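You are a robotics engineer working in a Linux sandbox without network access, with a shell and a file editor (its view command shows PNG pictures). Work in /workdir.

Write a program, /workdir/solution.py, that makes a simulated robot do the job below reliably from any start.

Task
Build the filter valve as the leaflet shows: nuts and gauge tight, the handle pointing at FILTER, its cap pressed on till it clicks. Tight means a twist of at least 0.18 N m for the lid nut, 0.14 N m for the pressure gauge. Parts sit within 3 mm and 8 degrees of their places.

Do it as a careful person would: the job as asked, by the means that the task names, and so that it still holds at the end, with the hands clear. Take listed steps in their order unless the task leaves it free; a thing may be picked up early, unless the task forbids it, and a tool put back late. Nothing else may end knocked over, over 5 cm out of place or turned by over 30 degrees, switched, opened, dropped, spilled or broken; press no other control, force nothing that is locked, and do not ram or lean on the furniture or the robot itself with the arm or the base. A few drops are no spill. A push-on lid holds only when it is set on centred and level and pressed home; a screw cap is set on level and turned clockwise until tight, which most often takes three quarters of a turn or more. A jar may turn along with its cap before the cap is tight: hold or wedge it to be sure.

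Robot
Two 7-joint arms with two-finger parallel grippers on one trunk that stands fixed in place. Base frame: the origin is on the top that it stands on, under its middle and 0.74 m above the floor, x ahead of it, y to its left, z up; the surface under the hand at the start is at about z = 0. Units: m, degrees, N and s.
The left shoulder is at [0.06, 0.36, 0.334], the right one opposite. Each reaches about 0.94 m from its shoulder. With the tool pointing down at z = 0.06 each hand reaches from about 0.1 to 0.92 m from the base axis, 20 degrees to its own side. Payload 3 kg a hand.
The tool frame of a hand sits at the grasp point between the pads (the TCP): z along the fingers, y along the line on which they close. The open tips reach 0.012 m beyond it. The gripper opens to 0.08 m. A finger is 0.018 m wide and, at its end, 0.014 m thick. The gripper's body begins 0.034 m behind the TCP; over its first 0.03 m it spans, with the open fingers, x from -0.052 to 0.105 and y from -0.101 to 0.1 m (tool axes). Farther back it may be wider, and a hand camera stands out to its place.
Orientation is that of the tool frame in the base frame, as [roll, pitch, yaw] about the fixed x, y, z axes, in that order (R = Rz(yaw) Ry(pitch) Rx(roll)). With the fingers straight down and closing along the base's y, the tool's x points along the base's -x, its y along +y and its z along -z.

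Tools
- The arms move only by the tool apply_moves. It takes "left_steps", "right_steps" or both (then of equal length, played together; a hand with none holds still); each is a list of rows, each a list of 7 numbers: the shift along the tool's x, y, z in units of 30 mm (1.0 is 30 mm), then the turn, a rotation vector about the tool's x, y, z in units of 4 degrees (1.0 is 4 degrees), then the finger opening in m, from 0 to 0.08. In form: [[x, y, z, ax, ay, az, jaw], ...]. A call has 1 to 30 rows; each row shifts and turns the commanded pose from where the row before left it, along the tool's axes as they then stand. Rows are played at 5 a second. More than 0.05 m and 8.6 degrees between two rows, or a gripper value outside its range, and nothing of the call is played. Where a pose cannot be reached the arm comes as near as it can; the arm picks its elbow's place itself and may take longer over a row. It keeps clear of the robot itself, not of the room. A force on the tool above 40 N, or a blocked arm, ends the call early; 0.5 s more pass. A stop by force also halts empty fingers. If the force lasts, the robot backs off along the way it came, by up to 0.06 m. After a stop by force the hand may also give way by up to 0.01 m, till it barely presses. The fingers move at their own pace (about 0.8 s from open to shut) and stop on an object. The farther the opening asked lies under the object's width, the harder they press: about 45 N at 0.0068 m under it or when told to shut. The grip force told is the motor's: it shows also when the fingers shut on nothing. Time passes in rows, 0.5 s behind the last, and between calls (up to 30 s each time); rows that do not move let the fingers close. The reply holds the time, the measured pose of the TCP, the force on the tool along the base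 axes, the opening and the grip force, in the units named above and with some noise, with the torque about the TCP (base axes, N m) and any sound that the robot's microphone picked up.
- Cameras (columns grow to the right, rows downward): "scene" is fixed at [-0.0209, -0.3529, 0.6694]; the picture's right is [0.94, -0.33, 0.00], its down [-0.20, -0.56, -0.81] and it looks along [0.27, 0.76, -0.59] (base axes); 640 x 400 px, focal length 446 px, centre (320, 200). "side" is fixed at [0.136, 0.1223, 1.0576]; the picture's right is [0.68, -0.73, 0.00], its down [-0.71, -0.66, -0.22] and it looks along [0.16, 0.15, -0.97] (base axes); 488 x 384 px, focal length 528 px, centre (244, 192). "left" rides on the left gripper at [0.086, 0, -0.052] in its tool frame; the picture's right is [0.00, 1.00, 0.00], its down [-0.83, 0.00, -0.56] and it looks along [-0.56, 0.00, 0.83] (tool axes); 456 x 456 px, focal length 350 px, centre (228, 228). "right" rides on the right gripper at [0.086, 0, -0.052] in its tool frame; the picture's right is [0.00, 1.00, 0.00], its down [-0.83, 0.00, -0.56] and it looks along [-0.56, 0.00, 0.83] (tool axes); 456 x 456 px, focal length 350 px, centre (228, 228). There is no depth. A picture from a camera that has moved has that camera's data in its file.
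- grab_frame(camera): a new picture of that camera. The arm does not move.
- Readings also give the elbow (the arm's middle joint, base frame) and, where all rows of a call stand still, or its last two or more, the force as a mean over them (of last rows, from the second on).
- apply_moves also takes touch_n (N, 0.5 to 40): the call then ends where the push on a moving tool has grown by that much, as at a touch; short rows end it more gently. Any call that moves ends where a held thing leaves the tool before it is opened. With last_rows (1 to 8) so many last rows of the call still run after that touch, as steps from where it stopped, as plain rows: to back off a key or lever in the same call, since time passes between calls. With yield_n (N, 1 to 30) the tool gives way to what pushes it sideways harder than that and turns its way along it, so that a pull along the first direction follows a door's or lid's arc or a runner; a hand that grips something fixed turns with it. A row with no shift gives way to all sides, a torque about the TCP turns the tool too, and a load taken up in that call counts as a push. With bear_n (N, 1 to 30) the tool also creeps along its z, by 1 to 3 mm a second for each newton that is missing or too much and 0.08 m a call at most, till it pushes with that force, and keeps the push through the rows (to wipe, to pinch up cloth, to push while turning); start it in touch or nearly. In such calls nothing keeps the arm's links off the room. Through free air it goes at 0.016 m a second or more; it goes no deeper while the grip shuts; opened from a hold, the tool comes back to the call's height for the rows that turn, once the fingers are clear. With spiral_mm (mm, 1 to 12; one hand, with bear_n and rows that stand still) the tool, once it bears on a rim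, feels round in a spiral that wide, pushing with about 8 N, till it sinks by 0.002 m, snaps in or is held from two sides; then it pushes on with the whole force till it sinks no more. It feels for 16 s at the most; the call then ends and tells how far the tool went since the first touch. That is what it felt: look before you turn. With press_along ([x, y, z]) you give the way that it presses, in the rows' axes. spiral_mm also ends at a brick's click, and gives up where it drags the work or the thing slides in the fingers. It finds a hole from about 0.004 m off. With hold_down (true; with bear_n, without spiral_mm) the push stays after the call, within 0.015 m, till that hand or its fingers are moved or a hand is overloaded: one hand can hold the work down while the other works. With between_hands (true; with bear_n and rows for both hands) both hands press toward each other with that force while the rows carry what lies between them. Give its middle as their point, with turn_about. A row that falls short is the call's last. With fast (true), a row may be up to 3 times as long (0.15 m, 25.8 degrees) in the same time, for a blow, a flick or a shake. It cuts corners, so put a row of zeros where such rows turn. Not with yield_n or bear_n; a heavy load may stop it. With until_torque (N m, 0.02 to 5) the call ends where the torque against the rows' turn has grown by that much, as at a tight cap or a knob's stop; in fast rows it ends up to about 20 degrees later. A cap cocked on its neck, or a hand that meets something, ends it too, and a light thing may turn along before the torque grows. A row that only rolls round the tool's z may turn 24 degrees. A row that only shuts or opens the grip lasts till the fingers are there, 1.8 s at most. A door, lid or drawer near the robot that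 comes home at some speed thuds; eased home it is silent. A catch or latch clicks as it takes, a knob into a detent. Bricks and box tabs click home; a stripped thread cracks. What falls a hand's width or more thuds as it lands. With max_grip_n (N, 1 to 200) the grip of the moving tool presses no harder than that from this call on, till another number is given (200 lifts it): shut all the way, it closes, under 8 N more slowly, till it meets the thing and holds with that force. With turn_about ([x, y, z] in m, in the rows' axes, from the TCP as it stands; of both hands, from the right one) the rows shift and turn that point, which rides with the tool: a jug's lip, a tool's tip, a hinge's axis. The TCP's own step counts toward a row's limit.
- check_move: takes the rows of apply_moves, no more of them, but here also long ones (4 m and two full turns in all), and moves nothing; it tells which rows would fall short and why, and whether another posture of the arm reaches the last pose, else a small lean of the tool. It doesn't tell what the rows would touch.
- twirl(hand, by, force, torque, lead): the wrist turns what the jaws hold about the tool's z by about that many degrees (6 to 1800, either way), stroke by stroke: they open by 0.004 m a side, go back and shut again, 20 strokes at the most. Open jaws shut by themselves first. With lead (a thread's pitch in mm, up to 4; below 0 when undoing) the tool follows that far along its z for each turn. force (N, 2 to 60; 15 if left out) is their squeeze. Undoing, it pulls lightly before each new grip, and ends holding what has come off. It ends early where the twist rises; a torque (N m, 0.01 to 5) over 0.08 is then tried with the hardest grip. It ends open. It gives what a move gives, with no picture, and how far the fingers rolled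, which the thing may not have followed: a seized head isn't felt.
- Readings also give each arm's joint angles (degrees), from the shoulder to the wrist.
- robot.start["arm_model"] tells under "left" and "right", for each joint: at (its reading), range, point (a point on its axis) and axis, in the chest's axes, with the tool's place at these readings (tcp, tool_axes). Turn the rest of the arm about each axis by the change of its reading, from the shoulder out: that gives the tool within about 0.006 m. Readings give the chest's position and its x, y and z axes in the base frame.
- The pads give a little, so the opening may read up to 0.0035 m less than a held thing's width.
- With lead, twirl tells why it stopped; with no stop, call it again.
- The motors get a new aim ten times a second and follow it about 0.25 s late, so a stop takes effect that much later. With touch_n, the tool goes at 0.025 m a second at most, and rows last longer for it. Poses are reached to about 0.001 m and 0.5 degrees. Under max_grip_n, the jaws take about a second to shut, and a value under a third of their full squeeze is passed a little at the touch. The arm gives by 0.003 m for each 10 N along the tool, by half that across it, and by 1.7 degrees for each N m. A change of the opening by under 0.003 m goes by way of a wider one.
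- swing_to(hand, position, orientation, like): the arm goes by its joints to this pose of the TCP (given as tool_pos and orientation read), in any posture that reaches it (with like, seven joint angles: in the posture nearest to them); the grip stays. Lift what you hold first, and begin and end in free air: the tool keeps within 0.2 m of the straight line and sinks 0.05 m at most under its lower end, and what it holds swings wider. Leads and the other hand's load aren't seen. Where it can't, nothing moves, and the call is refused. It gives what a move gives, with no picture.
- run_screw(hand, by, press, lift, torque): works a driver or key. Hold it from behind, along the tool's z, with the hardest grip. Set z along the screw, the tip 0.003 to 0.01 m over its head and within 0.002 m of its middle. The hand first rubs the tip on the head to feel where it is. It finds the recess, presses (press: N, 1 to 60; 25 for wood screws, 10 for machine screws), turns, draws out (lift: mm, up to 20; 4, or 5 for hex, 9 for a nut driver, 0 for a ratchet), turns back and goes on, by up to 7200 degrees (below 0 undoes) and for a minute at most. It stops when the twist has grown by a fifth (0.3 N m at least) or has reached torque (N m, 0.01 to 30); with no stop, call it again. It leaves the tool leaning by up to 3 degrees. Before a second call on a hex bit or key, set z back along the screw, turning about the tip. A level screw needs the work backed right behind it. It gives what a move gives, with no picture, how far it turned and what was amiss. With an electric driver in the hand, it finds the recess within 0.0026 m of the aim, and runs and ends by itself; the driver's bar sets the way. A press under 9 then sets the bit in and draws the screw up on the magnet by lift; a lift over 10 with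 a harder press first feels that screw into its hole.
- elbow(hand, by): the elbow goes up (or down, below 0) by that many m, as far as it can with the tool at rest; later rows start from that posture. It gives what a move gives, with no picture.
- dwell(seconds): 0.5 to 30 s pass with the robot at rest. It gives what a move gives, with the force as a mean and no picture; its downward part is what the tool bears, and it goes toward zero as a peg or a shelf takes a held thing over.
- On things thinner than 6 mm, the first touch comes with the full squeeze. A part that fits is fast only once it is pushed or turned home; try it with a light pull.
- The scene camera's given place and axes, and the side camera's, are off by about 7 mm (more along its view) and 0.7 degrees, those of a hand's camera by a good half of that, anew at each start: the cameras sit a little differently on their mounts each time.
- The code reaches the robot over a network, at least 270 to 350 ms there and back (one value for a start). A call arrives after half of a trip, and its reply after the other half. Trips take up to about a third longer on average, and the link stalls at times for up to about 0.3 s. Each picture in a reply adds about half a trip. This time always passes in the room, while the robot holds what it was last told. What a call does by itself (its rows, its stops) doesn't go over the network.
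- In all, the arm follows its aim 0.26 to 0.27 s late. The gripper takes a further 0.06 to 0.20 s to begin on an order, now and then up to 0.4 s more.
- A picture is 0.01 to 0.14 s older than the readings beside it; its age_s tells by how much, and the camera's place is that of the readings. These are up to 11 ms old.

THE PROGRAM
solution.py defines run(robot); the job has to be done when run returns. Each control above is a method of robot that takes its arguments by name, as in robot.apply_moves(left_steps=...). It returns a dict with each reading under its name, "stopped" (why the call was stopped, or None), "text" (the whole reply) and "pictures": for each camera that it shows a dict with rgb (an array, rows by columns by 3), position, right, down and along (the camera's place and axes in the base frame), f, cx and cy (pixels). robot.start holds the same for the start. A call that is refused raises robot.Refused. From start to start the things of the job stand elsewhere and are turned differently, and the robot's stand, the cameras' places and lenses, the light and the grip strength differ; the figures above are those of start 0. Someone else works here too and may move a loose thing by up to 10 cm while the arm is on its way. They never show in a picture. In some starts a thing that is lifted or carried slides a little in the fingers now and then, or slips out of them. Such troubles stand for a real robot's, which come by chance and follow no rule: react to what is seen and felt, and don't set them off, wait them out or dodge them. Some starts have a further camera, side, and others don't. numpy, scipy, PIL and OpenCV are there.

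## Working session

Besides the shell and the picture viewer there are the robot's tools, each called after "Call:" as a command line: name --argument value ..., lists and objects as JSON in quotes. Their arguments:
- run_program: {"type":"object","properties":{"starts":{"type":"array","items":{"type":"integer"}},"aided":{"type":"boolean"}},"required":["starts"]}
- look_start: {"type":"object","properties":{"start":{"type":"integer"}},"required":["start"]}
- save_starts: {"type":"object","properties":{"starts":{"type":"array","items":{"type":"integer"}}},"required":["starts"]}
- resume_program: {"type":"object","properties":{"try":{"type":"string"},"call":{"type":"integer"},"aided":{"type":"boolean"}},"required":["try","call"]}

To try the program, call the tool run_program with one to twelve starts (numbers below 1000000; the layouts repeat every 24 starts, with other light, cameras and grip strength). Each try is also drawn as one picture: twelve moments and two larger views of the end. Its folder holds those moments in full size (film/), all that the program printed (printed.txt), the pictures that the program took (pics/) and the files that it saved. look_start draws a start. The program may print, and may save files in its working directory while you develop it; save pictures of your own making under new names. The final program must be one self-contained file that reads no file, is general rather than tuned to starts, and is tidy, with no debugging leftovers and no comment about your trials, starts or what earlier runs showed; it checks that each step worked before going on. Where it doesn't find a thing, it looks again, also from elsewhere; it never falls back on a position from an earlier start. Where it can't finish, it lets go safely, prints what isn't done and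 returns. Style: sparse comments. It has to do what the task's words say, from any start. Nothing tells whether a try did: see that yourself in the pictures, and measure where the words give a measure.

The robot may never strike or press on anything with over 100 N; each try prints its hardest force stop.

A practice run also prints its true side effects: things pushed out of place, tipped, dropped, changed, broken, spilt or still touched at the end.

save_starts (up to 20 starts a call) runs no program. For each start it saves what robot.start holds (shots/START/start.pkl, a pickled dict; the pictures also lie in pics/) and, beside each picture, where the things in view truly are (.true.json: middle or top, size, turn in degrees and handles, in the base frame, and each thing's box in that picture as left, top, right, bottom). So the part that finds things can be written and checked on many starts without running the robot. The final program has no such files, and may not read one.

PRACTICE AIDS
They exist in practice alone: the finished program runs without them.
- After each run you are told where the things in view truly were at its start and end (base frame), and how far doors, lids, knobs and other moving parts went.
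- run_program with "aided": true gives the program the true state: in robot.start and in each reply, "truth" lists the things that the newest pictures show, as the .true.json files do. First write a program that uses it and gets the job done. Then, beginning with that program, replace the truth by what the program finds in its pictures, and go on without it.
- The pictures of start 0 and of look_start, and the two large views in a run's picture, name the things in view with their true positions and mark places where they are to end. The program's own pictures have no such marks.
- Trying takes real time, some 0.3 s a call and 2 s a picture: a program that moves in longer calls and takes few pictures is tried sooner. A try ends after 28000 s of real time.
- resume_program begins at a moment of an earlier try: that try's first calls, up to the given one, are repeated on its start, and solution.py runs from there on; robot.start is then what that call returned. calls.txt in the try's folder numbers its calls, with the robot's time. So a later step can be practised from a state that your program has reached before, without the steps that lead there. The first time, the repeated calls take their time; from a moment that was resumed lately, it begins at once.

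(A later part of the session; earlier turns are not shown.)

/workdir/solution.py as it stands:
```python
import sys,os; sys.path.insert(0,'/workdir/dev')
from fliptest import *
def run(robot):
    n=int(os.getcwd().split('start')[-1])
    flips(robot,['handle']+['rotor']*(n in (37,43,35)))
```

Call:
run_program --starts '[96,98,99,100,102,103,107,108,109,116]' --aided true

```text
start 96: the program ran to its end; ended at 1713 s after 853 calls; force stops 0; side effects: none; picture: runs/032_start96/film.png
truly, at the start (base frame, m): filter valve body middle [0.436, 0.539, 0.041], turned -86.0 degrees; spider gasket middle [0.197, 0.357, 0.009], turned -171.0 degrees; valve rotor middle [0.221, 0.105, 0.05], turned 103.0 degrees; spring seat middle [0.172, 0.626, 0.004], turned 78.0 degrees; spring seat middle [0.321, 0.69, 0.004], turned 128.0 degrees; valve spring middle [0.331, 0.008, 0.01], turned -5.0 degrees; valve lid middle [0.417, 0.169, 0.028], turned -120.0 degrees; thrust collar middle [0.104, 0.206, 0.004], turned -20.0 degrees; valve handle middle [0.525, 0.353, 0.009], turned 164.0 degrees; lid nut middle [0.278, 0.486, 0.008], turned 141.0 degrees; lid nut middle [0.389, 0.369, 0.008], turned 36.0 degrees; lid nut middle [0.352, 0.297, 0.008], turned 70.0 degrees; lid nut middle [0.315, 0.343, 0.008], turned 92.0 degrees; stem cap middle [0.269, 0.615, 0.006], turned -45.0 degrees; pressure gauge middle [0.391, 0.729, 0.015], turned 167.0 degrees; carton of backwash hose middle [0.655, -0.1, 0.04], turned -92.0 degrees
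truly, at the end (base frame, m): filter valve body middle [0.364, 0.08, 0.041], turned 150.0 degrees; spider gasket middle [0.359, 0.072, 0.053], turned 150.0 degrees; valve rotor middle [0.359, 0.072, 0.099], turned -29.0 degrees; spring seat middle [0.359, 0.072, 0.104], turned 73.0 degrees; spring seat middle [0.359, 0.072, 0.077], turned 14.0 degrees; valve spring middle [0.359, 0.07, 0.09], turned -45.0 degrees; valve lid middle [0.358, 0.068, 0.088], turned 150.0 degrees; thrust collar middle [0.36, 0.072, 0.12], turned 90.0 degrees; valve handle middle [0.346, 0.048, 0.133], turned 151.0 degrees; lid nut middle [0.329, 0.137, 0.082], turned -134.0 degrees; lid nut middle [0.431, 0.078, 0.082], turned 176.0 degrees; lid nut middle [0.372, 0.001, 0.082], turned -92.0 degrees; lid nut middle [0.292, 0.048, 0.082], turned -23.0 degrees; stem cap middle [0.359, 0.072, 0.149], turned 147.0 degrees; pressure gauge middle [0.41, 0.161, 0.077], turned 79.0 degrees; yellow brush ring middle [0.26, -0.8, 0.009], turned -35.0 degrees

start 98: the program ran to its end; ended at 1644 s after 806 calls; force stops 1, the hardest at 40 N; side effects: none; picture: runs/032_start98/film.png
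truly, at the start (base frame, m): filter valve body middle [0.356, 0.276, 0.041], turned -87.0 degrees; spider gasket middle [0.275, 0.095, 0.009], turned -70.0 degrees; valve rotor middle [0.246, -0.128, 0.05], turned -40.0 degrees; spring seat middle [0.523, 0.288, 0.004], turned -11.0 degrees; spring seat middle [0.312, 0.444, 0.004], turned -168.0 degrees; valve spring middle [0.063, 0.123, 0.01], turned -32.0 degrees; valve lid middle [0.431, -0.203, 0.028], turned -7.0 degrees; thrust collar middle [0.141, 0.134, 0.004], turned -83.0 degrees; valve handle middle [0.517, 0.152, 0.009], turned -172.0 degrees; lid nut middle [0.377, 0.129, 0.008], turned 109.0 degrees; lid nut middle [0.485, 0.032, 0.008], turned -89.0 degrees; lid nut middle [0.39, 0.074, 0.008], turned -77.0 degrees; lid nut middle [0.479, -0.034, 0.008], turned 83.0 degrees; stem cap middle [0.169, 0.307, 0.006], turned -151.0 degrees; pressure gauge middle [0.404, 0.495, 0.015], turned 173.0 degrees; filter valve leaflet middle [0.666, 0.102, 0.133], turned -91.0 degrees
truly, at the end (base frame, m): filter valve body middle [0.249, 0.001, 0.041], turned 174.0 degrees; spider gasket middle [0.249, -0.008, 0.053], turned -42.0 degrees; valve rotor middle [0.249, -0.008, 0.099], turned -6.0 degrees; spring seat middle [0.248, -0.008, 0.104], turned -56.0 degrees; spring seat middle [0.248, -0.008, 0.077], turned -107.0 degrees; valve spring middle [0.249, -0.007, 0.09], turned 73.0 degrees; valve lid middle [0.248, -0.012, 0.088], turned 174.0 degrees; thrust collar middle [0.248, -0.008, 0.12], turned 171.0 degrees; valve handle middle [0.247, -0.035, 0.133], turned 177.0 degrees; lid nut middle [0.194, 0.039, 0.082], turned 42.0 degrees; lid nut middle [0.288, -0.068, 0.082], turned -56.0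 degrees; lid nut middle [0.311, 0.026, 0.082], turned 108.0 degrees; lid nut middle [0.196, -0.058, 0.082], turned -57.0 degrees; stem cap middle [0.249, -0.008, 0.149], turned 71.0 degrees; pressure gauge middle [0.259, 0.093, 0.077], turned 148.0 degrees; carton of filter cartridges middle [0.655, 0.51, 0.06], turned -87.0 degrees

start 99: the program ran to its end; ended at 1664 s after 816 calls; force stops 0; side effects: none; picture: runs/032_start99/film.png
truly, at the start (base frame, m): filter valve body middle [0.321, 0.62, 0.041], turned -90.0 degrees; spider gasket middle [0.216, 0.407, 0.009], turned -63.0 degrees; valve rotor middle [0.166, 0.172, 0.05], turned -49.0 degrees; spring seat middle [0.27, 0.768, 0.004], turned -68.0 degrees; spring seat middle [0.336, 0.769, 0.004], turned 135.0 degrees; valve spring middle [0.463, 0.546, 0.01], turned -14.0 degrees; valve lid middle [0.388, 0.21, 0.028], turned -86.0 degrees; thrust collar middle [0.072, 0.486, 0.004], turned -132.0 degrees; valve handle middle [0.434, 0.42, 0.009], turned -97.0 degrees; lid nut middle [0.321, 0.49, 0.008], turned 99.0 degrees; lid nut middle [0.32, 0.372, 0.008], turned -76.0 degrees; lid nut middle [0.386, 0.477, 0.008], turned -140.0 degrees; lid nut middle [0.322, 0.432, 0.008], turned 112.0 degrees; stem cap middle [0.139, 0.706, 0.006], turned -109.0 degrees; pressure gauge middle [0.47, 0.666, 0.015], turned -42.0 degrees; carton of backwash hose middle [0.605, 0.0, 0.04], turned -92.0 degrees
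truly, at the end (base frame, m): filter valve body middle [0.319, 0.062, 0.041], turned 149.0 degrees; spider gasket middle [0.314, 0.054, 0.053], turned -139.0 degrees; spring seat middle [0.314, 0.054, 0.077], turned 13.0 degrees; valve spring middle [0.315, 0.053, 0.09], turned -78.0 degrees; valve lid middle [0.312, 0.05, 0.088], turned 149.0 degrees; thrust collar middle [0.314, 0.054, 0.12], turned 87.0 degrees; valve handle middle [0.301, 0.03, 0.133], turned 151.0 degrees; lid nut middle [0.246, 0.03, 0.082], turned -135.0 degrees; lid nut middle [0.326, -0.017, 0.082], turned 40.0 degrees; lid nut middle [0.284, 0.119, 0.082], turned 100.0 degrees; lid nut middle [0.386, 0.059, 0.082], turned -97.0 degrees; stem cap middle [0.314, 0.054, 0.149], turned 30.0 degrees; pressure gauge middle [0.366, 0.141, 0.077], turned -112.0 degrees; filter valve leaflet middle [0.614, 0.45, 0.133], turned -90.0 degrees; blue brush ring middle [0.31, -0.7, 0.009], turned -46.0 degrees; yellow brush ring middle [0.21, -0.7, 0.009], turned -35.0 degrees

start 100: the program ran to its end; ended at 1634 s after 792 calls; force stops 0; side effects: none; picture: runs/032_start100/film.png
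truly, at the start (base frame, m): filter valve body middle [0.321, 0.62, 0.041], turned -90.0 degrees; spider gasket middle [0.223, 0.435, 0.009], turned -65.0 degrees; valve rotor middle [0.141, 0.167, 0.05], turned -65.0 degrees; spring seat middle [0.11, 0.635, 0.004], turned 134.0 degrees; spring seat middle [0.08, 0.506, 0.004], turned 60.0 degrees; valve spring middle [0.472, 0.532, 0.01], turned 173.0 degrees; valve lid middle [0.388, 0.237, 0.028], turned -11.0 degrees; thrust collar middle [0.253, 0.244, 0.004], turned 0.0 degrees; valve handle middle [0.446, 0.437, 0.009], turned 177.0 degrees; lid nut middle [0.329, 0.422, 0.008], turned -84.0 degrees; lid nut middle [0.326, 0.347, 0.008], turned -64.0 degrees; lid nut middle [0.326, 0.489, 0.008], turned 5.0 degrees; lid nut middle [0.381, 0.413, 0.008], turned -102.0 degrees; stem cap middle [0.164, 0.567, 0.006], turned -99.0 degrees; pressure gauge middle [0.404, 0.761, 0.015], turned 16.0 degrees; carton of backwash hose middle [0.605, 0.0, 0.04], turned -92.0 degrees
truly, at the end (base frame, m): filter valve body middle [0.317, 0.064, 0.041], turned 150.0 degrees; spider gasket middle [0.312, 0.055, 0.053], turned 5.0 degrees; valve rotor middle [0.312, 0.055, 0.099], turned 149.0 degrees; valve spring middle [0.311, 0.056, 0.09], turned 91.0 degrees; valve lid middle [0.31, 0.052, 0.088], turned 150.0 degrees; thrust collar middle [0.312, 0.055, 0.12], turned -130.0 degrees; valve handle middle [0.299, 0.032, 0.133], turned 149.0 degrees; lid nut middle [0.384, 0.062, 0.082], turned 16.0 degrees; lid nut middle [0.245, 0.031, 0.082], turned -129.0 degrees; lid nut middle [0.282, 0.121, 0.082], turned -120.0 degrees; lid nut middle [0.325, -0.015, 0.082], turned 34.0 degrees; stem cap middle [0.312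, 0.055, 0.149], turned 41.0 degrees; pressure gauge middle [0.364, 0.144, 0.077], turned -74.0 degrees; filter valve leaflet middle [0.614, 0.45, 0.133], turned -90.0 degrees; blue brush ring middle [0.31, -0.7, 0.009], turned -46.0 degrees; yellow brush ring middle [0.21, -0.7, 0.009], turned -35.0 degrees

start 102: the program ran to its end; ended at 1623 s after 773 calls; force stops 0; side effects: none; picture: runs/032_start102/film.png
truly, at the start (base frame, m): filter valve body middle [0.427, 0.3, 0.041], turned -90.0 degrees; spider gasket middle [0.277, 0.084, 0.009], turned -72.0 degrees; valve rotor middle [0.249, -0.171, 0.05], turned -74.0 degrees; spring seat middle [0.24, 0.426, 0.004], turned -36.0 degrees; spring seat middle [0.138, 0.11, 0.004], turned 89.0 degrees; valve spring middle [0.305, -0.039, 0.01], turned 116.0 degrees; valve lid middle [0.443, -0.217, 0.028], turned 179.0 degrees; thrust collar middle [0.071, 0.077, 0.004], turned -147.0 degrees; valve handle middle [0.491, 0.103, 0.009], turned 170.0 degrees; lid nut middle [0.267, 0.193, 0.008], turned -60.0 degrees; lid nut middle [0.384, 0.051, 0.008], turned -145.0 degrees; lid nut middle [0.39, 0.121, 0.008], turned 55.0 degrees; lid nut middle [0.435, 0.012, 0.008], turned -80.0 degrees; stem cap middle [0.149, 0.246, 0.006], turned 39.0 degrees; pressure gauge middle [0.406, 0.501, 0.015], turned -154.0 degrees; filter valve leaflet middle [0.663, 0.077, 0.133], turned -89.0 degrees
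truly, at the end (base frame, m): filter valve body middle [0.299, 0.047, 0.041], turned 165.0 degrees; spider gasket middle [0.296, 0.038, 0.053], turned -52.0 degrees; spring seat middle [0.296, 0.037, 0.077], turned 77.0 degrees; valve spring middle [0.295, 0.038, 0.09], turned 41.0 degrees; valve lid middle [0.295, 0.033, 0.088], turned 165.0 degrees; thrust collar middle [0.296, 0.037, 0.12], turned -2.0 degrees; valve handle middle [0.289, 0.011, 0.133], turned 165.0 degrees; lid nut middle [0.364, 0.061, 0.082], turned -21.0 degrees; lid nut middle [0.237, -0.003, 0.082], turned 37.0 degrees; lid nut middle [0.25, 0.093, 0.082], turned -23.0 degrees; lid nut middle [0.326, -0.028, 0.082], turned -80.0 degrees; stem cap middle [0.296, 0.037, 0.149], turned -91.0 degrees; pressure gauge middle [0.323, 0.136, 0.077], turned 136.0 degrees; carton of filter cartridges middle [0.655, 0.51, 0.06], turned -87.0 degrees; climbing ring middle [0.26, -0.65, 0.008], turned -90.0 degrees; blue brush ring middle [0.26, -0.95, 0.009], turned -79.0 degrees

start 103: the program ran to its end; ended at 1519 s after 765 calls; force stops 0; side effects: none; picture: runs/032_start103/film.png
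truly, at the start (base frame, m): filter valve body middle [0.345, 0.599, 0.041], turned -74.0 degrees; spider gasket middle [0.202, 0.397, 0.009], turned -84.0 degrees; valve rotor middle [0.167, 0.084, 0.05], turned 144.0 degrees; spring seat middle [0.503, 0.777, 0.004], turned -92.0 degrees; spring seat middle [0.218, 0.231, 0.004], turned 65.0 degrees; valve spring middle [0.512, 0.559, 0.01], turned 89.0 degrees; valve lid middle [0.44, 0.174, 0.028], turned -95.0 degrees; thrust collar middle [0.316, 0.278, 0.004], turned 129.0 degrees; valve handle middle [0.511, 0.334, 0.009], turned -174.0 degrees; lid nut middle [0.337, 0.432, 0.008], turned -94.0 degrees; lid nut middle [0.324, 0.373, 0.008], turned -109.0 degrees; lid nut middle [0.447, 0.44, 0.008], turned -66.0 degrees; lid nut middle [0.398, 0.299, 0.008], turned -87.0 degrees; stem cap middle [0.125, 0.542, 0.006], turned 42.0 degrees; pressure gauge middle [0.507, 0.65, 0.015], turned -72.0 degrees; carton of backwash hose middle [0.655, -0.05, 0.04], turned -92.0 degrees
truly, at the end (base frame, m): filter valve body middle [0.365, 0.111, 0.041], turned 149.0 degrees; spider gasket middle [0.361, 0.103, 0.053], turned -139.0 degrees; valve rotor middle [0.361, 0.102, 0.099], turned -29.0 degrees; spring seat middle [0.361, 0.102, 0.077], turned 132.0 degrees; spring seat middle [0.361, 0.102, 0.104], turned 151.0 degrees; valve spring middle [0.361, 0.103, 0.09], turned -16.0 degrees; valve lid middle [0.358, 0.099, 0.088], turned 149.0 degrees; thrust collar middle [0.361, 0.102, 0.12], turned 140.0 degrees; valve handle middle [0.347, 0.079, 0.133], turned 150.0 degrees; lid nut middle [0.331, 0.168, 0.082], turned 156.0 degrees; lid nut middle [0.372, 0.031, 0.082], turned -100.0 degrees; lid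 nut middle [0.432, 0.107, 0.082], turned 148.0 degrees; lid nut middle [0.292, 0.079, 0.082], turned 9.0 degrees; stem cap middle [0.361, 0.102, 0.149], turned 82.0 degrees; pressure gauge middle [0.413, 0.19, 0.077], turned -150.0 degrees; yellow brush ring middle [0.26, -0.75, 0.009], turned -35.0 degrees

start 107: the program ran to its end; ended at 1727 s after 852 calls; force stops 0; side effects: none; picture: runs/032_start107/film.png
truly, at the start (base frame, m): filter valve body middle [0.371, 0.27, 0.041], turned -90.0 degrees; spider gasket middle [0.261, 0.081, 0.009], turned -142.0 degrees; valve rotor middle [0.197, -0.09, 0.05], turned 10.0 degrees; spring seat middle [0.292, 0.434, 0.004], turned 45.0 degrees; spring seat middle [0.221, 0.388, 0.004], turned 51.0 degrees; valve spring middle [0.395, -0.039, 0.01], turned -19.0 degrees; valve lid middle [0.463, -0.175, 0.028], turned 179.0 degrees; thrust collar middle [0.128, 0.072, 0.004], turned -80.0 degrees; valve handle middle [0.516, 0.143, 0.009], turned 172.0 degrees; lid nut middle [0.384, 0.142, 0.008], turned 41.0 degrees; lid nut middle [0.391, 0.093, 0.008], turned -97.0 degrees; lid nut middle [0.445, 0.111, 0.008], turned -73.0 degrees; lid nut middle [0.471, -0.009, 0.008], turned -128.0 degrees; stem cap middle [0.121, 0.256, 0.006], turned 106.0 degrees; pressure gauge middle [0.481, 0.432, 0.015], turned 158.0 degrees; filter valve leaflet middle [0.664, 0.1, 0.133], turned -90.0 degrees
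truly, at the end (base frame, m): filter valve body middle [0.249, 0.003, 0.041], turned 174.0 degrees; spider gasket middle [0.248, -0.007, 0.053], turned 101.0 degrees; valve rotor middle [0.248, -0.007, 0.099], turned -6.0 degrees; spring seat middle [0.248, -0.007, 0.077], turned 1.0 degrees; spring seat middle [0.248, -0.007, 0.104], turned 148.0 degrees; valve spring middle [0.249, -0.005, 0.09], turned 112.0 degrees; valve lid middle [0.247, -0.011, 0.088], turned 174.0 degrees; thrust collar middle [0.248, -0.007, 0.12], turned 96.0 degrees; valve handle middle [0.245, -0.034, 0.133], turned 175.0 degrees; lid nut middle [0.288, -0.067, 0.082], turned -53.0 degrees; lid nut middle [0.311, 0.028, 0.082], turned 88.0 degrees; lid nut middle [0.193, 0.041, 0.082], turned 137.0 degrees; lid nut middle [0.196, -0.057, 0.082], turned 70.0 degrees; stem cap middle [0.248, -0.007, 0.149], turned 106.0 degrees; pressure gauge middle [0.259, 0.095, 0.077], turned 122.0 degrees; carton of filter cartridges middle [0.655, 0.51, 0.06], turned -87.0 degrees

start 108: the program ran to its end; ended at 1566 s after 771 calls; force stops 0; side effects: none; picture: runs/032_start108/film.png
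truly, at the start (base frame, m): filter valve body middle [0.321, 0.22, 0.041], turned -90.0 degrees; spider gasket middle [0.191, -0.021, 0.009], turned -24.0 degrees; valve rotor middle [0.23, -0.19, 0.05], turned 16.0 degrees; spring seat middle [0.144, 0.261, 0.004], turned -20.0 degrees; spring seat middle [0.179, 0.104, 0.004], turned 119.0 degrees; valve spring middle [0.028, -0.098, 0.01], turned 18.0 degrees; valve lid middle [0.399, -0.265, 0.028], turned -89.0 degrees; thrust collar middle [0.091, 0.113, 0.004], turned -141.0 degrees; valve handle middle [0.456, 0.028, 0.009], turned 160.0 degrees; lid nut middle [0.32, 0.065, 0.008], turned -86.0 degrees; lid nut middle [0.302, -0.031, 0.008], turned -26.0 degrees; lid nut middle [0.382, 0.07, 0.008], turned -90.0 degrees; lid nut middle [0.456, -0.079, 0.008], turned 167.0 degrees; stem cap middle [0.256, 0.361, 0.006], turned -128.0 degrees; pressure gauge middle [0.403, 0.438, 0.015], turned -57.0 degrees; carton of filter cartridges middle [0.605, 0.46, 0.06], turned -87.0 degrees
truly, at the end (base frame, m): filter valve body middle [0.259, -0.193, 0.041], turned -145.0 degrees; spider gasket middle [0.264, -0.2, 0.053], turned -1.0 degrees; valve rotor middle [0.264, -0.2, 0.099], turned 35.0 degrees; spring seat middle [0.264, -0.2, 0.104], turned 66.0 degrees; spring seat middle [0.264, -0.2, 0.077], turned -131.0 degrees; valve spring middle [0.265, -0.201, 0.09], turned -5.0 degrees; valve lid middle [0.266, -0.204, 0.088], turned -145.0 degrees; thrust collar middle [0.264, -0.2, 0.12], turned 68.0 degrees; valve handle middle [0.28, -0.222, 0.133], turned -145.0 degrees; lid nut middle [0.289, -0.133, 0.082], turned 141.0 degrees; lid nut middle [0.333, -0.219, 0.082], turned -4.0 degrees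; lid nut middle [0.192, -0.2, 0.082], turned -120.0 degrees; lid nut middle [0.257, -0.272, 0.082], turned -73.0 degrees; stem cap middle [0.264, -0.2, 0.149], turned -57.0 degrees; pressure gauge middle [0.206, -0.117, 0.077], turned -97.0 degrees; carton of filter cartridges middle [0.605, 0.46, 0.06], turned -87.0 degrees

start 109: the program ran to its end; ended at 1680 s after 824 calls; force stops 0; side effects: none; picture: runs/032_start109/film.png
truly, at the start (base frame, m): filter valve body middle [0.371, 0.57, 0.041], turned -90.0 degrees; spider gasket middle [0.139, 0.517, 0.009], turned 0.0 degrees; valve rotor middle [0.241, 0.142, 0.05], turned 118.0 degrees; spring seat middle [0.522, 0.674, 0.004], turned 77.0 degrees; spring seat middle [0.348, 0.782, 0.004], turned 32.0 degrees; valve spring middle [0.228, 0.457, 0.01], turned -47.0 degrees; valve lid middle [0.415, 0.206, 0.028], turned 92.0 degrees; thrust collar middle [0.218, 0.368, 0.004], turned -123.0 degrees; valve handle middle [0.524, 0.481, 0.009], turned 169.0 degrees; lid nut middle [0.31, 0.431, 0.008], turned 93.0 degrees; lid nut middle [0.388, 0.443, 0.008], turned -61.0 degrees; lid nut middle [0.464, 0.423, 0.008], turned 166.0 degrees; lid nut middle [0.398, 0.381, 0.008], turned -80.0 degrees; stem cap middle [0.215, 0.738, 0.006], turned 177.0 degrees; pressure gauge middle [0.485, 0.738, 0.015], turned 101.0 degrees; carton of backwash hose middle [0.655, -0.05, 0.04], turned -92.0 degrees
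truly, at the end (base frame, m): filter valve body middle [0.431, 0.221, 0.041], turned 135.0 degrees; spider gasket middle [0.424, 0.215, 0.053], turned -9.0 degrees; valve rotor middle [0.424, 0.215, 0.099], turned -45.0 degrees; spring seat middle [0.424, 0.215, 0.077], turned -52.0 degrees; spring seat middle [0.424, 0.215, 0.104], turned -102.0 degrees; valve spring middle [0.423, 0.214, 0.09], turned 100.0 degrees; valve lid middle [0.421, 0.212, 0.088], turned 135.0 degrees; thrust collar middle [0.424, 0.215, 0.12], turned 9.0 degrees; valve handle middle [0.404, 0.196, 0.133], turned 135.0 degrees; lid nut middle [0.411, 0.286, 0.082], turned -6.0 degrees; lid nut middle [0.419, 0.143, 0.082], turned 26.0 degrees; lid nut middle [0.495, 0.203, 0.082], turned -77.0 degrees; lid nut middle [0.353, 0.208, 0.082], turned -82.0 degrees; stem cap middle [0.424, 0.215, 0.149], turned 35.0 degrees; pressure gauge middle [0.496, 0.287, 0.077], turned 31.0 degrees; yellow brush ring middle [0.26, -0.75, 0.009], turned -35.0 degrees

start 116: the program ran to its end; ended at 1544 s after 779 calls; force stops 0; side effects: none; picture: runs/032_start116/film.png
truly, at the start (base frame, m): filter valve body middle [0.358, 0.277, 0.041], turned -7.0 degrees; spider gasket middle [0.158, -0.1, 0.009], turned -113.0 degrees; valve rotor middle [0.186, -0.269, 0.05], turned 73.0 degrees; spring seat middle [0.299, 0.011, 0.004], turned -6.0 degrees; spring seat middle [0.309, 0.108, 0.004], turned 126.0 degrees; valve spring middle [0.209, 0.026, 0.01], turned -29.0 degrees; valve lid middle [0.443, -0.192, 0.028], turned -82.0 degrees; thrust collar middle [0.207, 0.147, 0.004], turned -139.0 degrees; valve handle middle [0.507, 0.022, 0.009], turned -176.0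 degrees; lid nut middle [0.375, 0.032, 0.008], turned -83.0 degrees; lid nut middle [0.367, -0.062, 0.008], turned -90.0 degrees; lid nut middle [0.412, 0.085, 0.008], turned 128.0 degrees; lid nut middle [0.431, -0.061, 0.008], turned -81.0 degrees; stem cap middle [0.196, 0.271, 0.006], turned -94.0 degrees; pressure gauge middle [0.509, 0.377, 0.015], turned 45.0 degrees; filter valve leaflet middle [0.652, 0.016, 0.133], turned -88.0 degrees
truly, at the end (base frame, m): filter valve body middle [0.415, 0.19, 0.041], turned 149.0 degrees; spider gasket middle [0.411, 0.182, 0.053], turned 149.0 degrees; valve rotor middle [0.41, 0.182, 0.099], turned -31.0 degrees; spring seat middle [0.411, 0.182, 0.104], turned -140.0 degrees; spring seat middle [0.411, 0.182, 0.077], turned -71.0 degrees; valve spring middle [0.41, 0.183, 0.09], turned -179.0 degrees; valve lid middle [0.409, 0.179, 0.088], turned 149.0 degrees; thrust collar middle [0.411, 0.182, 0.12], turned 92.0 degrees; valve handle middle [0.397, 0.159, 0.133], turned 149.0 degrees; lid nut middle [0.482, 0.187, 0.082], turned 110.0 degrees; lid nut middle [0.342, 0.159, 0.082], turned 61.0 degrees; lid nut middle [0.381, 0.248, 0.082], turned -62.0 degrees; lid nut middle [0.422, 0.111, 0.082], turned 142.0 degrees; stem cap middle [0.41, 0.182, 0.149], turned 120.0 degrees; pressure gauge middle [0.463, 0.27, 0.077], turned -46.0 degrees; climbing ring middle [0.26, -0.75, 0.008], turned -90.0 degrees
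```

```bash
cd /workdir; tail -5 /tmp/mem.txt; ps aux | grep -v grep | grep -i "mem\|python" | head; ls -dt runs/032_*; for d in runs/032_*; do echo == $d; ls $d | head -20 | tr '\n' ' '; echo; grep -a "TROUBLE\|wrung\|GAVE\|Trace\|crack" $d/log.txt | cut -c1-200; done
```

```text
08:10:51 356 0.04
08:11:21 337 0.02
08:11:51 343 0.01
08:12:21 349 0.01
08:12:51 310 0.00
USER       PID %CPU %MEM    VSZ   RSS TTY      STAT START   TIME COMMAND
runs/032_start99
runs/032_start107
runs/032_start98
runs/032_start100
runs/032_start109
runs/032_start108
runs/032_start102
runs/032_start96
runs/032_start103
runs/032_start116
== runs/032_start100
calls.txt ck_0.pkl ck_1.pkl ck_10.pkl ck_11.pkl ck_12.pkl ck_13.pkl ck_14.pkl ck_15.pkl ck_16.pkl ck_17.pkl ck_18.pkl ck_19.pkl ck_2.pkl ck_20.pkl ck_21.pkl ck_3.pkl ck_4.pkl ck_5.pkl ck_6.pkl 
#492/59 wrung [0.16 0.31 0.3]
#517/61 wrung [0.13 0.23 0.2 0.27 0.19 0.12 0.03 0.28]
#578/65 wrung [0.09 0.09 0.14 0.21 0.2 0.36 0.38]
#601/67 wrung [0.08 0.08 0.23 0.24 0.29 0.43]
#655/73 wrung [0.2 0.26 0.16 0.65]
== runs/032_start102
calls.txt ck_0.pkl ck_1.pkl ck_10.pkl ck_11.pkl ck_12.pkl ck_13.pkl ck_14.pkl ck_15.pkl ck_16.pkl ck_17.pkl ck_18.pkl ck_19.pkl ck_2.pkl ck_20.pkl ck_21.pkl ck_3.pkl ck_4.pkl ck_5.pkl ck_6.pkl 
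#112/21 TROUBLE stack lower seat the arm was stopped on its way
#401/56 wrung [0.14 0.13 0.18 0.34 0.25]
#477/62 wrung [0 0.16 0.18 0.25 0.31]
#535/66 wrung [0.2 0.26 0.23 0.31]
#556/68 wrung [0.07 0.1 0.32 0.37]
#607/74 wrung [0.16 0.23 0.51]
== runs/032_start103
calls.txt ck_0.pkl ck_1.pkl ck_10.pkl ck_11.pkl ck_12.pkl ck_13.pkl ck_14.pkl ck_15.pkl ck_16.pkl ck_17.pkl ck_18.pkl ck_19.pkl ck_2.pkl ck_20.pkl ck_21.pkl ck_3.pkl ck_4.pkl ck_5.pkl ck_6.pkl 
#429/58 wrung [0.13 0.14 0.25 0.28]
#452/60 wrung [0.07 0.1 0.24 0.22 0.41 0.42]
#505/64 wrung [0.25 0.32]
#530/66 wrung [0.03 0.24 0.22 0.26 0.21 0.23 0.09 0.27]
#580/72 wrung [0.21 0.24]
#601/74 TROUBLE stack collar the collar has been moved
== runs/032_start107
calls.txt ck_0.pkl ck_1.pkl ck_10.pkl ck_11.pkl ck_12.pkl ck_13.pkl ck_14.pkl ck_15.pkl ck_16.pkl ck_17.pkl ck_18.pkl ck_19.pkl ck_2.pkl ck_20.pkl ck_21.pkl ck_3.pkl ck_4.pkl ck_5.pkl ck_6.pkl 
#70/15 TROUBLE stack gasket the gasket did not go into its place
#157/28 TROUBLE stack spring the arm was stopped on its way
#505/69 wrung [0.06 0.25 0.21 0.36]
#531/71 wrung [0.06 0.09 0.12 0.05 -0.07 0.08 0.19 0.29 0.38]
#586/75 wrung [0.1 0.24 0.21 0.36 0.35]
#614/77 wrung [0.09 0.16 0.17 0.17 0.13 0.1 0.03 0.22 0.31 0.28]
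#666/83 wrung [0.16 0.17 0.16 0.23 0.28]
#711/88 TROUBLE fit_handle the handle cannot be reached
== runs/032_start108
calls.txt ck_0.pkl ck_1.pkl ck_10.pkl ck_11.pkl ck_12.pkl ck_13.pkl ck_14.pkl ck_15.pkl ck_16.pkl ck_17.pkl ck_18.pkl ck_19.pkl ck_2.pkl ck_20.pkl ck_21.pkl ck_3.pkl ck_4.pkl ck_5.pkl ck_6.pkl 
#474/60 wrung [0.15 0.18 0.21 0.36 0.35]
#498/62 wrung [0.16 0.13 0.21 0.08 0.13 0.27 0.27]
#554/66 wrung [0.14 0.3 0.26]
#574/68 wrung [0.04 0.26 0.29]
#625/74 wrung [0.12 0.12 0.26 0.39]
#670/80 TROUBLE fit_handle the handle cannot be reached
== runs/032_start109
calls.txt ck_0.pkl ck_1.pkl ck_10.pkl ck_11.pkl ck_12.pkl ck_13.pkl ck_14.pkl ck_15.pkl ck_16.pkl ck_17.pkl ck_18.pkl ck_19.pkl ck_2.pkl ck_20.pkl ck_21.pkl ck_3.pkl ck_4.pkl ck_5.pkl ck_6.pkl 
#334/48 TROUBLE start_if_handy nut 3 the nut has been moved
#367/54 TROUBLE start_if_handy nut 3 the arm was stopped on its way
#534/73 wrung [0.02 0.09 0.16 0.28 0.29]
#557/75 wrung [0.05 0.04 0.1 0.17 0.22 0.32 0.44]
#607/79 wrung [0.21 0.34 0.37]
#632/81 wrung [-0.01 0.08 0.02 0.1 0.2 0.23 0.29 0.51]
#682/87 wrung [0.22 0.2 0.56]
== runs/032_start116
calls.txt ck_0.pkl ck_1.pkl ck_10.pkl ck_11.pkl ck_12.pkl ck_13.pkl ck_14.pkl ck_15.pkl ck_16.pkl ck_17.pkl ck_18.pkl ck_19.pkl ck_2.pkl ck_20.pkl ck_21.pkl ck_3.pkl ck_4.pkl ck_5.pkl ck_6.pkl 
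#294/45 TROUBLE start_if_handy nut 2 the arm was stopped on its way
#427/60 wrung [0.27 0.3]
#506/66 wrung [0.07 0.06 0.12 -0.01 0.12 0.25 0.32]
#559/70 wrung [0.24 0.18 0.34 0.32]
#585/72 wrung [0.12 0.14 0.2 0.14 -0.1 0.17 0.29 0.17 0.49]
#632/78 wrung [0.17 0.24 0.62]
== runs/032_start96
calls.txt ck_0.pkl ck_1.pkl ck_10.pkl ck_11.pkl ck_12.pkl ck_13.pkl ck_14.pkl ck_15.pkl ck_16.pkl ck_17.pkl ck_18.pkl ck_19.pkl ck_2.pkl ck_20.pkl ck_21.pkl ck_3.pkl ck_4.pkl ck_5.pkl ck_6.pkl 
#94/16 TROUBLE stack gasket the gasket does not sit in the fingers as it should
#450/61 wrung [0.11 0.2 0.24 0.33 0.4]
#529/67 wrung [0.07 0.13 0.16 0.31 0.36]
#585/71 wrung [0.21 0.23 0.25 0.43]
#605/73 wrung [0.03 0.29 0.31]
#636/78 TROUBLE start_thread gauge the gauge did not go into its place
#687/81 wrung [0.22 0.21]
#747/87 TROUBLE fit_handle the handle cannot be reached
== runs/032_start98
calls.txt ck_0.pkl ck_1.pkl ck_10.pkl ck_11.pkl ck_12.pkl ck_13.pkl ck_14.pkl ck_15.pkl ck_16.pkl ck_17.pkl ck_18.pkl ck_19.pkl ck_2.pkl ck_20.pkl ck_21.pkl ck_3.pkl ck_4.pkl ck_5.pkl ck_6.pkl 
#199/30 TROUBLE stack upper seat a part slipped out of the fingers
#244/39 TROUBLE stack lid the lid has been moved
#487/66 wrung [0.14 0.13 0.05 0.02 0.22 0.22 0.32 0.42]
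#505/68 wrung [0.31 0.31]
#560/72 wrung [0.15 0.11 0.14 -0.02 0.13 0.21 0.26 0.36]
#584/74 wrung [0.05 0.06 0.08 0.01 0.21 0.29 0.27]
#637/80 wrung [0.1 0.21 0.41]
#680/85 TROUBLE fit_handle the handle cannot be reached
== runs/032_start99
calls.txt ck_0.pkl ck_1.pkl ck_10.pkl ck_11.pkl ck_12.pkl ck_13.pkl ck_14.pkl ck_15.pkl ck_16.pkl ck_17.pkl ck_18.pkl ck_19.pkl ck_2.pkl ck_20.pkl ck_21.pkl ck_3.pkl ck_4.pkl ck_5.pkl ck_6.pkl 
#59/12 TROUBLE stack gasket the arm was stopped on its way
#519/62 wrung [0.15 0.15 0.27 0.28]
#543/64 wrung [-0.01 0.02 0.12 0.22 0.19 0.42 0.4]
#604/68 wrung [0.1 0.16 0.15 -0.13 0.01 0.23 0.36 0.32]
#626/70 wrung [0.1 0.1 0.12 0.32 0.39]
#681/76 wrung [0.17 0.28 0.18 0.76]
```

```bash
cd /workdir; wc -l src/*.py; cat build.sh; cat solution.py; cat dev/devjob.py
```

```text
    13 src/00_head.py
   134 src/10_kin.py
   177 src/20_parts.py
   214 src/30_vision.py
    95 src/35_find.py
   114 src/37_fallen.py
   383 src/40_arm.py
   230 src/50_look.py
   352 src/55_hands.py
   473 src/60_job.py
  2185 total
cat /workdir/src/*.py > /workdir/dev/sol.py
import sys,os; sys.path.insert(0,'/workdir/dev')
from devjob import *
def run(robot):
    run_steps(*start(robot))
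import sys, time, pickle, numpy as np
import sol
from sol import *
LOG=open('log.txt','w',buffering=1); T0=time.time(); SHOTS=[]; STREAM=open('shots.tmp','wb'); CTX={}
def fmt(v):
    if isinstance(v,np.ndarray): return '['+' '.join(fmt(float(x)) for x in v.ravel())+']'
    if isinstance(v,(float,np.floating)): return '%.4f'%v if abs(v)<1 and CTX.get('fine') else '%.3g'%v if abs(v)<1 else '%.1f'%v
    if isinstance(v,str): return v[:110]
    return str(v)
def note(*a):
    r=CTX.get('robot'); print('#%d/%d'%(r.n,len(SHOTS)-1) if r else '',*map(fmt,a),file=LOG)
sol.note=note
class Spy:
    def __init__(s,robot): s.r=robot; s.n=0; s.truth=robot.start.get('truth'); s.start=robot.start; s.Refused=robot.Refused; CTX['robot']=s; s.calls=open('spy.txt','w',buffering=1); s.gap=.08
    def __getattr__(s,name):
        def f(**k):
            t=time.time()
            try: r=getattr(s.r,name)(**k)
            except s.r.Refused as e: print('REFUSED',name,e,k if name=='swing_to' else '',file=s.calls); note('refused',name,str(e)); raise
            s.n+=1
            if r.get('truth'): s.truth=r['truth']
            s.gap=r.get('left_finger_gap',s.gap)
            if name=='grab_frame':
                p=dict(r['pictures'][k['camera']]); p.update(tag=str(s.n)+' '+sys._getframe(2).f_code.co_name,held=getattr(CTX['job'].held,'kind',None),truth=r.get('truth'),gap=s.gap,mount=CTX['job'].arm.mount.copy() if 'job' in CTX else None); pickle.dump(p,STREAM); STREAM.flush(); SHOTS.append(0)
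            extra={a:b for a,b in r.items() if not a.startswith(('right_','chest','left joints')) and a not in('text','truth','pictures','left_elbow','taken')}
            print(s.n,name,'%.1fs'%(time.time()-t),{a:(len(b) if a.endswith('steps') else b) for a,b in k.items() if a not in('position','orientation','like')},extra,file=s.calls)
            for a,b in extra.items():
                if not a.startswith(('left_','clock','stopped','every row','right joints','hardest')): note('   >>',a,b)
            return r
        return f
def save():
    f=open('shots.tmp','rb'); pickle.dump([pickle.load(f) for _ in SHOTS],open('shots.pkl','wb')); os.remove('shots.tmp'); note('real time',time.time()-T0)
KIND={'filter valve body':'body','spider gasket':'gasket','valve rotor':'rotor','spring seat':'seat','valve spring':'spring','valve lid':'lid','thrust collar':'collar','valve handle':'handle','lid nut':'nut','stem cap':'cap','pressure gauge':'gauge'}
OFF={'body':9.5,'lid':-3.5,'handle':-27.75}
def true_parts(truth):
    out=[]
    for t in truth:
        if t['name'] in KIND:
            k=KIND[t['name']]; p=Part(k,t['centre'],t['yaw']); p.p=p.at(0,OFF.get(k,0)); p.t=t; out.append(p)
    return out
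def show_truth(*kinds):
    job=CTX['job']; T=true_parts(CTX['robot'].truth); b=[p for p in T if p.kind=='body']
    b=b[0] if b else job.body
    note('TRUE body',b.p[:2]*1000,b.yaw,'|',*[f"{p.kind} {fmt((b.R.T@(p.p-b.p)*1000)[:2].round())} z{p.t['foot_top_z'][0]*1000:.0f}-{p.t['foot_top_z'][1]*1000:.0f} y{wrap(p.yaw-b.yaw):.0f} t{p.t['tilt']};" for p in T if p.kind in kinds and np.linalg.norm(p.p-b.p)<.12])
import os,glob
def checkpoint(name,J):
    r=CTX['robot']; J.arm.robot=J.helper.robot=None
    pickle.dump((J,r.n,r.truth,0),open(f'ck_{name}.pkl','wb')); J.arm.robot=J.helper.robot=r; None
def restore(run,name,robot):
    J,n,truth,sol_=pickle.load(open(f'/workdir/runs/{run}/ck_{name}.pkl','rb'))
    r=Spy(robot); r.n=n; r.truth=robot.start.get('truth') or truth; J.arm.robot=J.helper.robot=r; CTX['job']=J; return J,r
def truth_line():
    """true places of what is on the body"""
    show_truth(*[k for k in COUNTS if k!='body'])
def run_steps(J,r,first=0,last=99):
    import traceback
    try:
        for k,(label,step,*names) in enumerate(J.steps()):
            if k<first or k>last: continue
            note('=====',k,label,J.arm.state['clock'])
            J.attempt(step,*names)
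            if r.truth and k: truth_line()
            checkpoint(str(k),J)
        note('DONE',J.arm.state['clock'])
    except Trouble as e: note('GAVE UP',str(e))
    except Exception: print(traceback.format_exc(),file=LOG)
    finally:
        try: J.withdraw()
        finally: save()
def start(robot):
    r=Spy(robot); J=Job(r); CTX['job']=J; return J,r
```

```bash
cd /workdir; sort -k2 -n /tmp/mem.txt | tail -2; for d in runs/032_*; do echo == $d; grep -a "real time\|DONE" $d/log.txt; grep -a "'stopped': '" $d/spy.txt | grep -av "touch\|twist\|torque" | cut -c1-420; done
```

```text
07:46:51 1780 0.22
07:27:20 2239 3.57
== runs/032_start100
#786/92 DONE 1625.1
#790/92 real time 2474.9
== runs/032_start102
#768/96 DONE 1614.8
#772/96 real time 2383.0
112 apply_moves 1.8s {'left_steps': 10} {'stopped': 'stopped in row 10 (left hand): the held thing left the tool; the commanded pose is now the measured one', 'clock': 200.3, 'left_tool_pos': [0.2394, 0.4252, 0.07], 'left_orientation': [179.8, -0.1, 45.1], 'left_ft_force': [-0.2, -0.3, 0.1], 'left_moment': [-0.02, 0.03, -0.01], 'left_finger_gap': 0.0, 'left_gripper_force': 29.6, 'left_joint angles': [8.7, 7.9, -39.5,
== runs/032_start103
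#757/97 DONE 1508.9
#763/97 real time 2280.3
== runs/032_start107
#844/105 DONE 1716.8
#849/105 real time 2529.0
157 swing_to 2.0s {'hand': 'left'} {'stopped': 'stopped (left hand): the held thing left the tool; the commanded pose is now the measured one', 'clock': 278.8, 'left_tool_pos': [0.3952, -0.0382, 0.0739], 'left_orientation': [-180.0, -0.1, -45.0], 'left_ft_force': [1.0, -0.1, 0.4], 'left_moment': [-0.01, 0.0, 0.01], 'left_finger_gap': 0.0002, 'left_gripper_force': 12.5, 'left_joint angles': [46.9, 22.4, 2.7, 132.9, -2
== runs/032_start108
#764/96 DONE 1553.9
#770/96 real time 2407.6
== runs/032_start109
#816/107 DONE 1671.7
#820/107 real time 2459.2
367 apply_moves 1.5s {'left_steps': 10} {'stopped': 'stopped in row 10 (left hand): the held thing left the tool; the commanded pose is now the measured one', 'clock': 728.0, 'left_tool_pos': [0.3451, 0.4357, 0.0727], 'left_orientation': [180.0, 0.0, -104.9], 'left_ft_force': [-0.6, 0.3, 0.2], 'left_moment': [0.0, 0.01, -0.02], 'left_finger_gap': 0.0, 'left_gripper_force': 22.8, 'left_joint angles': [11.8, 19.4, -34.
== runs/032_start116
#773/98 DONE 1534.6
#778/98 real time 2249.8
294 apply_moves 1.2s {'left_steps': 10} {'stopped': 'stopped in row 9 (left hand): the held thing left the tool; the commanded pose is now the measured one', 'clock': 535.7, 'left_tool_pos': [0.3749, 0.0318, 0.0678], 'left_orientation': [-180.0, 0.1, 14.9], 'left_ft_force': [0.0, -0.2, 0.8], 'left_moment': [0.02, 0.02, 0.0], 'left_finger_gap': 0.0, 'left_gripper_force': 21.2, 'left_joint angles': [35.2, 16.7, 9.5, 14
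== runs/032_start96
#848/103 DONE 1703.4
#853/103 real time 2334.1
== runs/032_start98
#795/102 DONE 1632.7
#801/102 real time 2490.7
200 apply_moves 0.5s {'left_steps': 3} {'stopped': 'stopped in row 1 (left hand): the held thing left the tool; the commanded pose is now the measured one', 'clock': 364.6, 'left_tool_pos': [0.4227, 0.5718, 0.0868], 'left_orientation': [179.4, -1.2, -50.3], 'left_ft_force': [0.4, -0.4, -1.0], 'left_mean force': [-0.16, 0.1, -0.68], 'left_moment': [-0.01, -0.03, -0.01], 'left_finger_gap': 0.0, 'left_gripper_force': 11
661 apply_moves 0.7s {'left_steps': 2, 'max_grip_n': 200} {'stopped': 'stopped in row 1 (left hand): the force on the tool passed its limit at 40 N (the readings are from after the stop); the commanded pose is now the measured one', 'clock': 1392.6, 'left_tool_pos': [0.1403, 0.1348, 0.0125], 'left_orientation': [180.0, 0.1, -164.9], 'left_ft_force': [0.1, 0.2, 1.2], 'left_mean force': [-0.13, -0.04, 2.65], 'left_mome
== runs/032_start99
#809/92 DONE 1654.5
#814/92 real time 2519.8
59 apply_moves 1.6s {'left_steps': 10} {'stopped': 'stopped in row 7 (left hand): the held thing left the tool; the commanded pose is now the measured one', 'clock': 107.3, 'left_tool_pos': [0.2246, 0.408, 0.0649], 'left_orientation': [-179.9, 9.9, 14.9], 'left_ft_force': [-0.3, 0.0, 0.0], 'left_moment': [0.0, 0.03, 0.04], 'left_finger_gap': 0.0001, 'left_gripper_force': 24.5, 'left_joint angles': [-49.3, 16.6, 42.8,
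```

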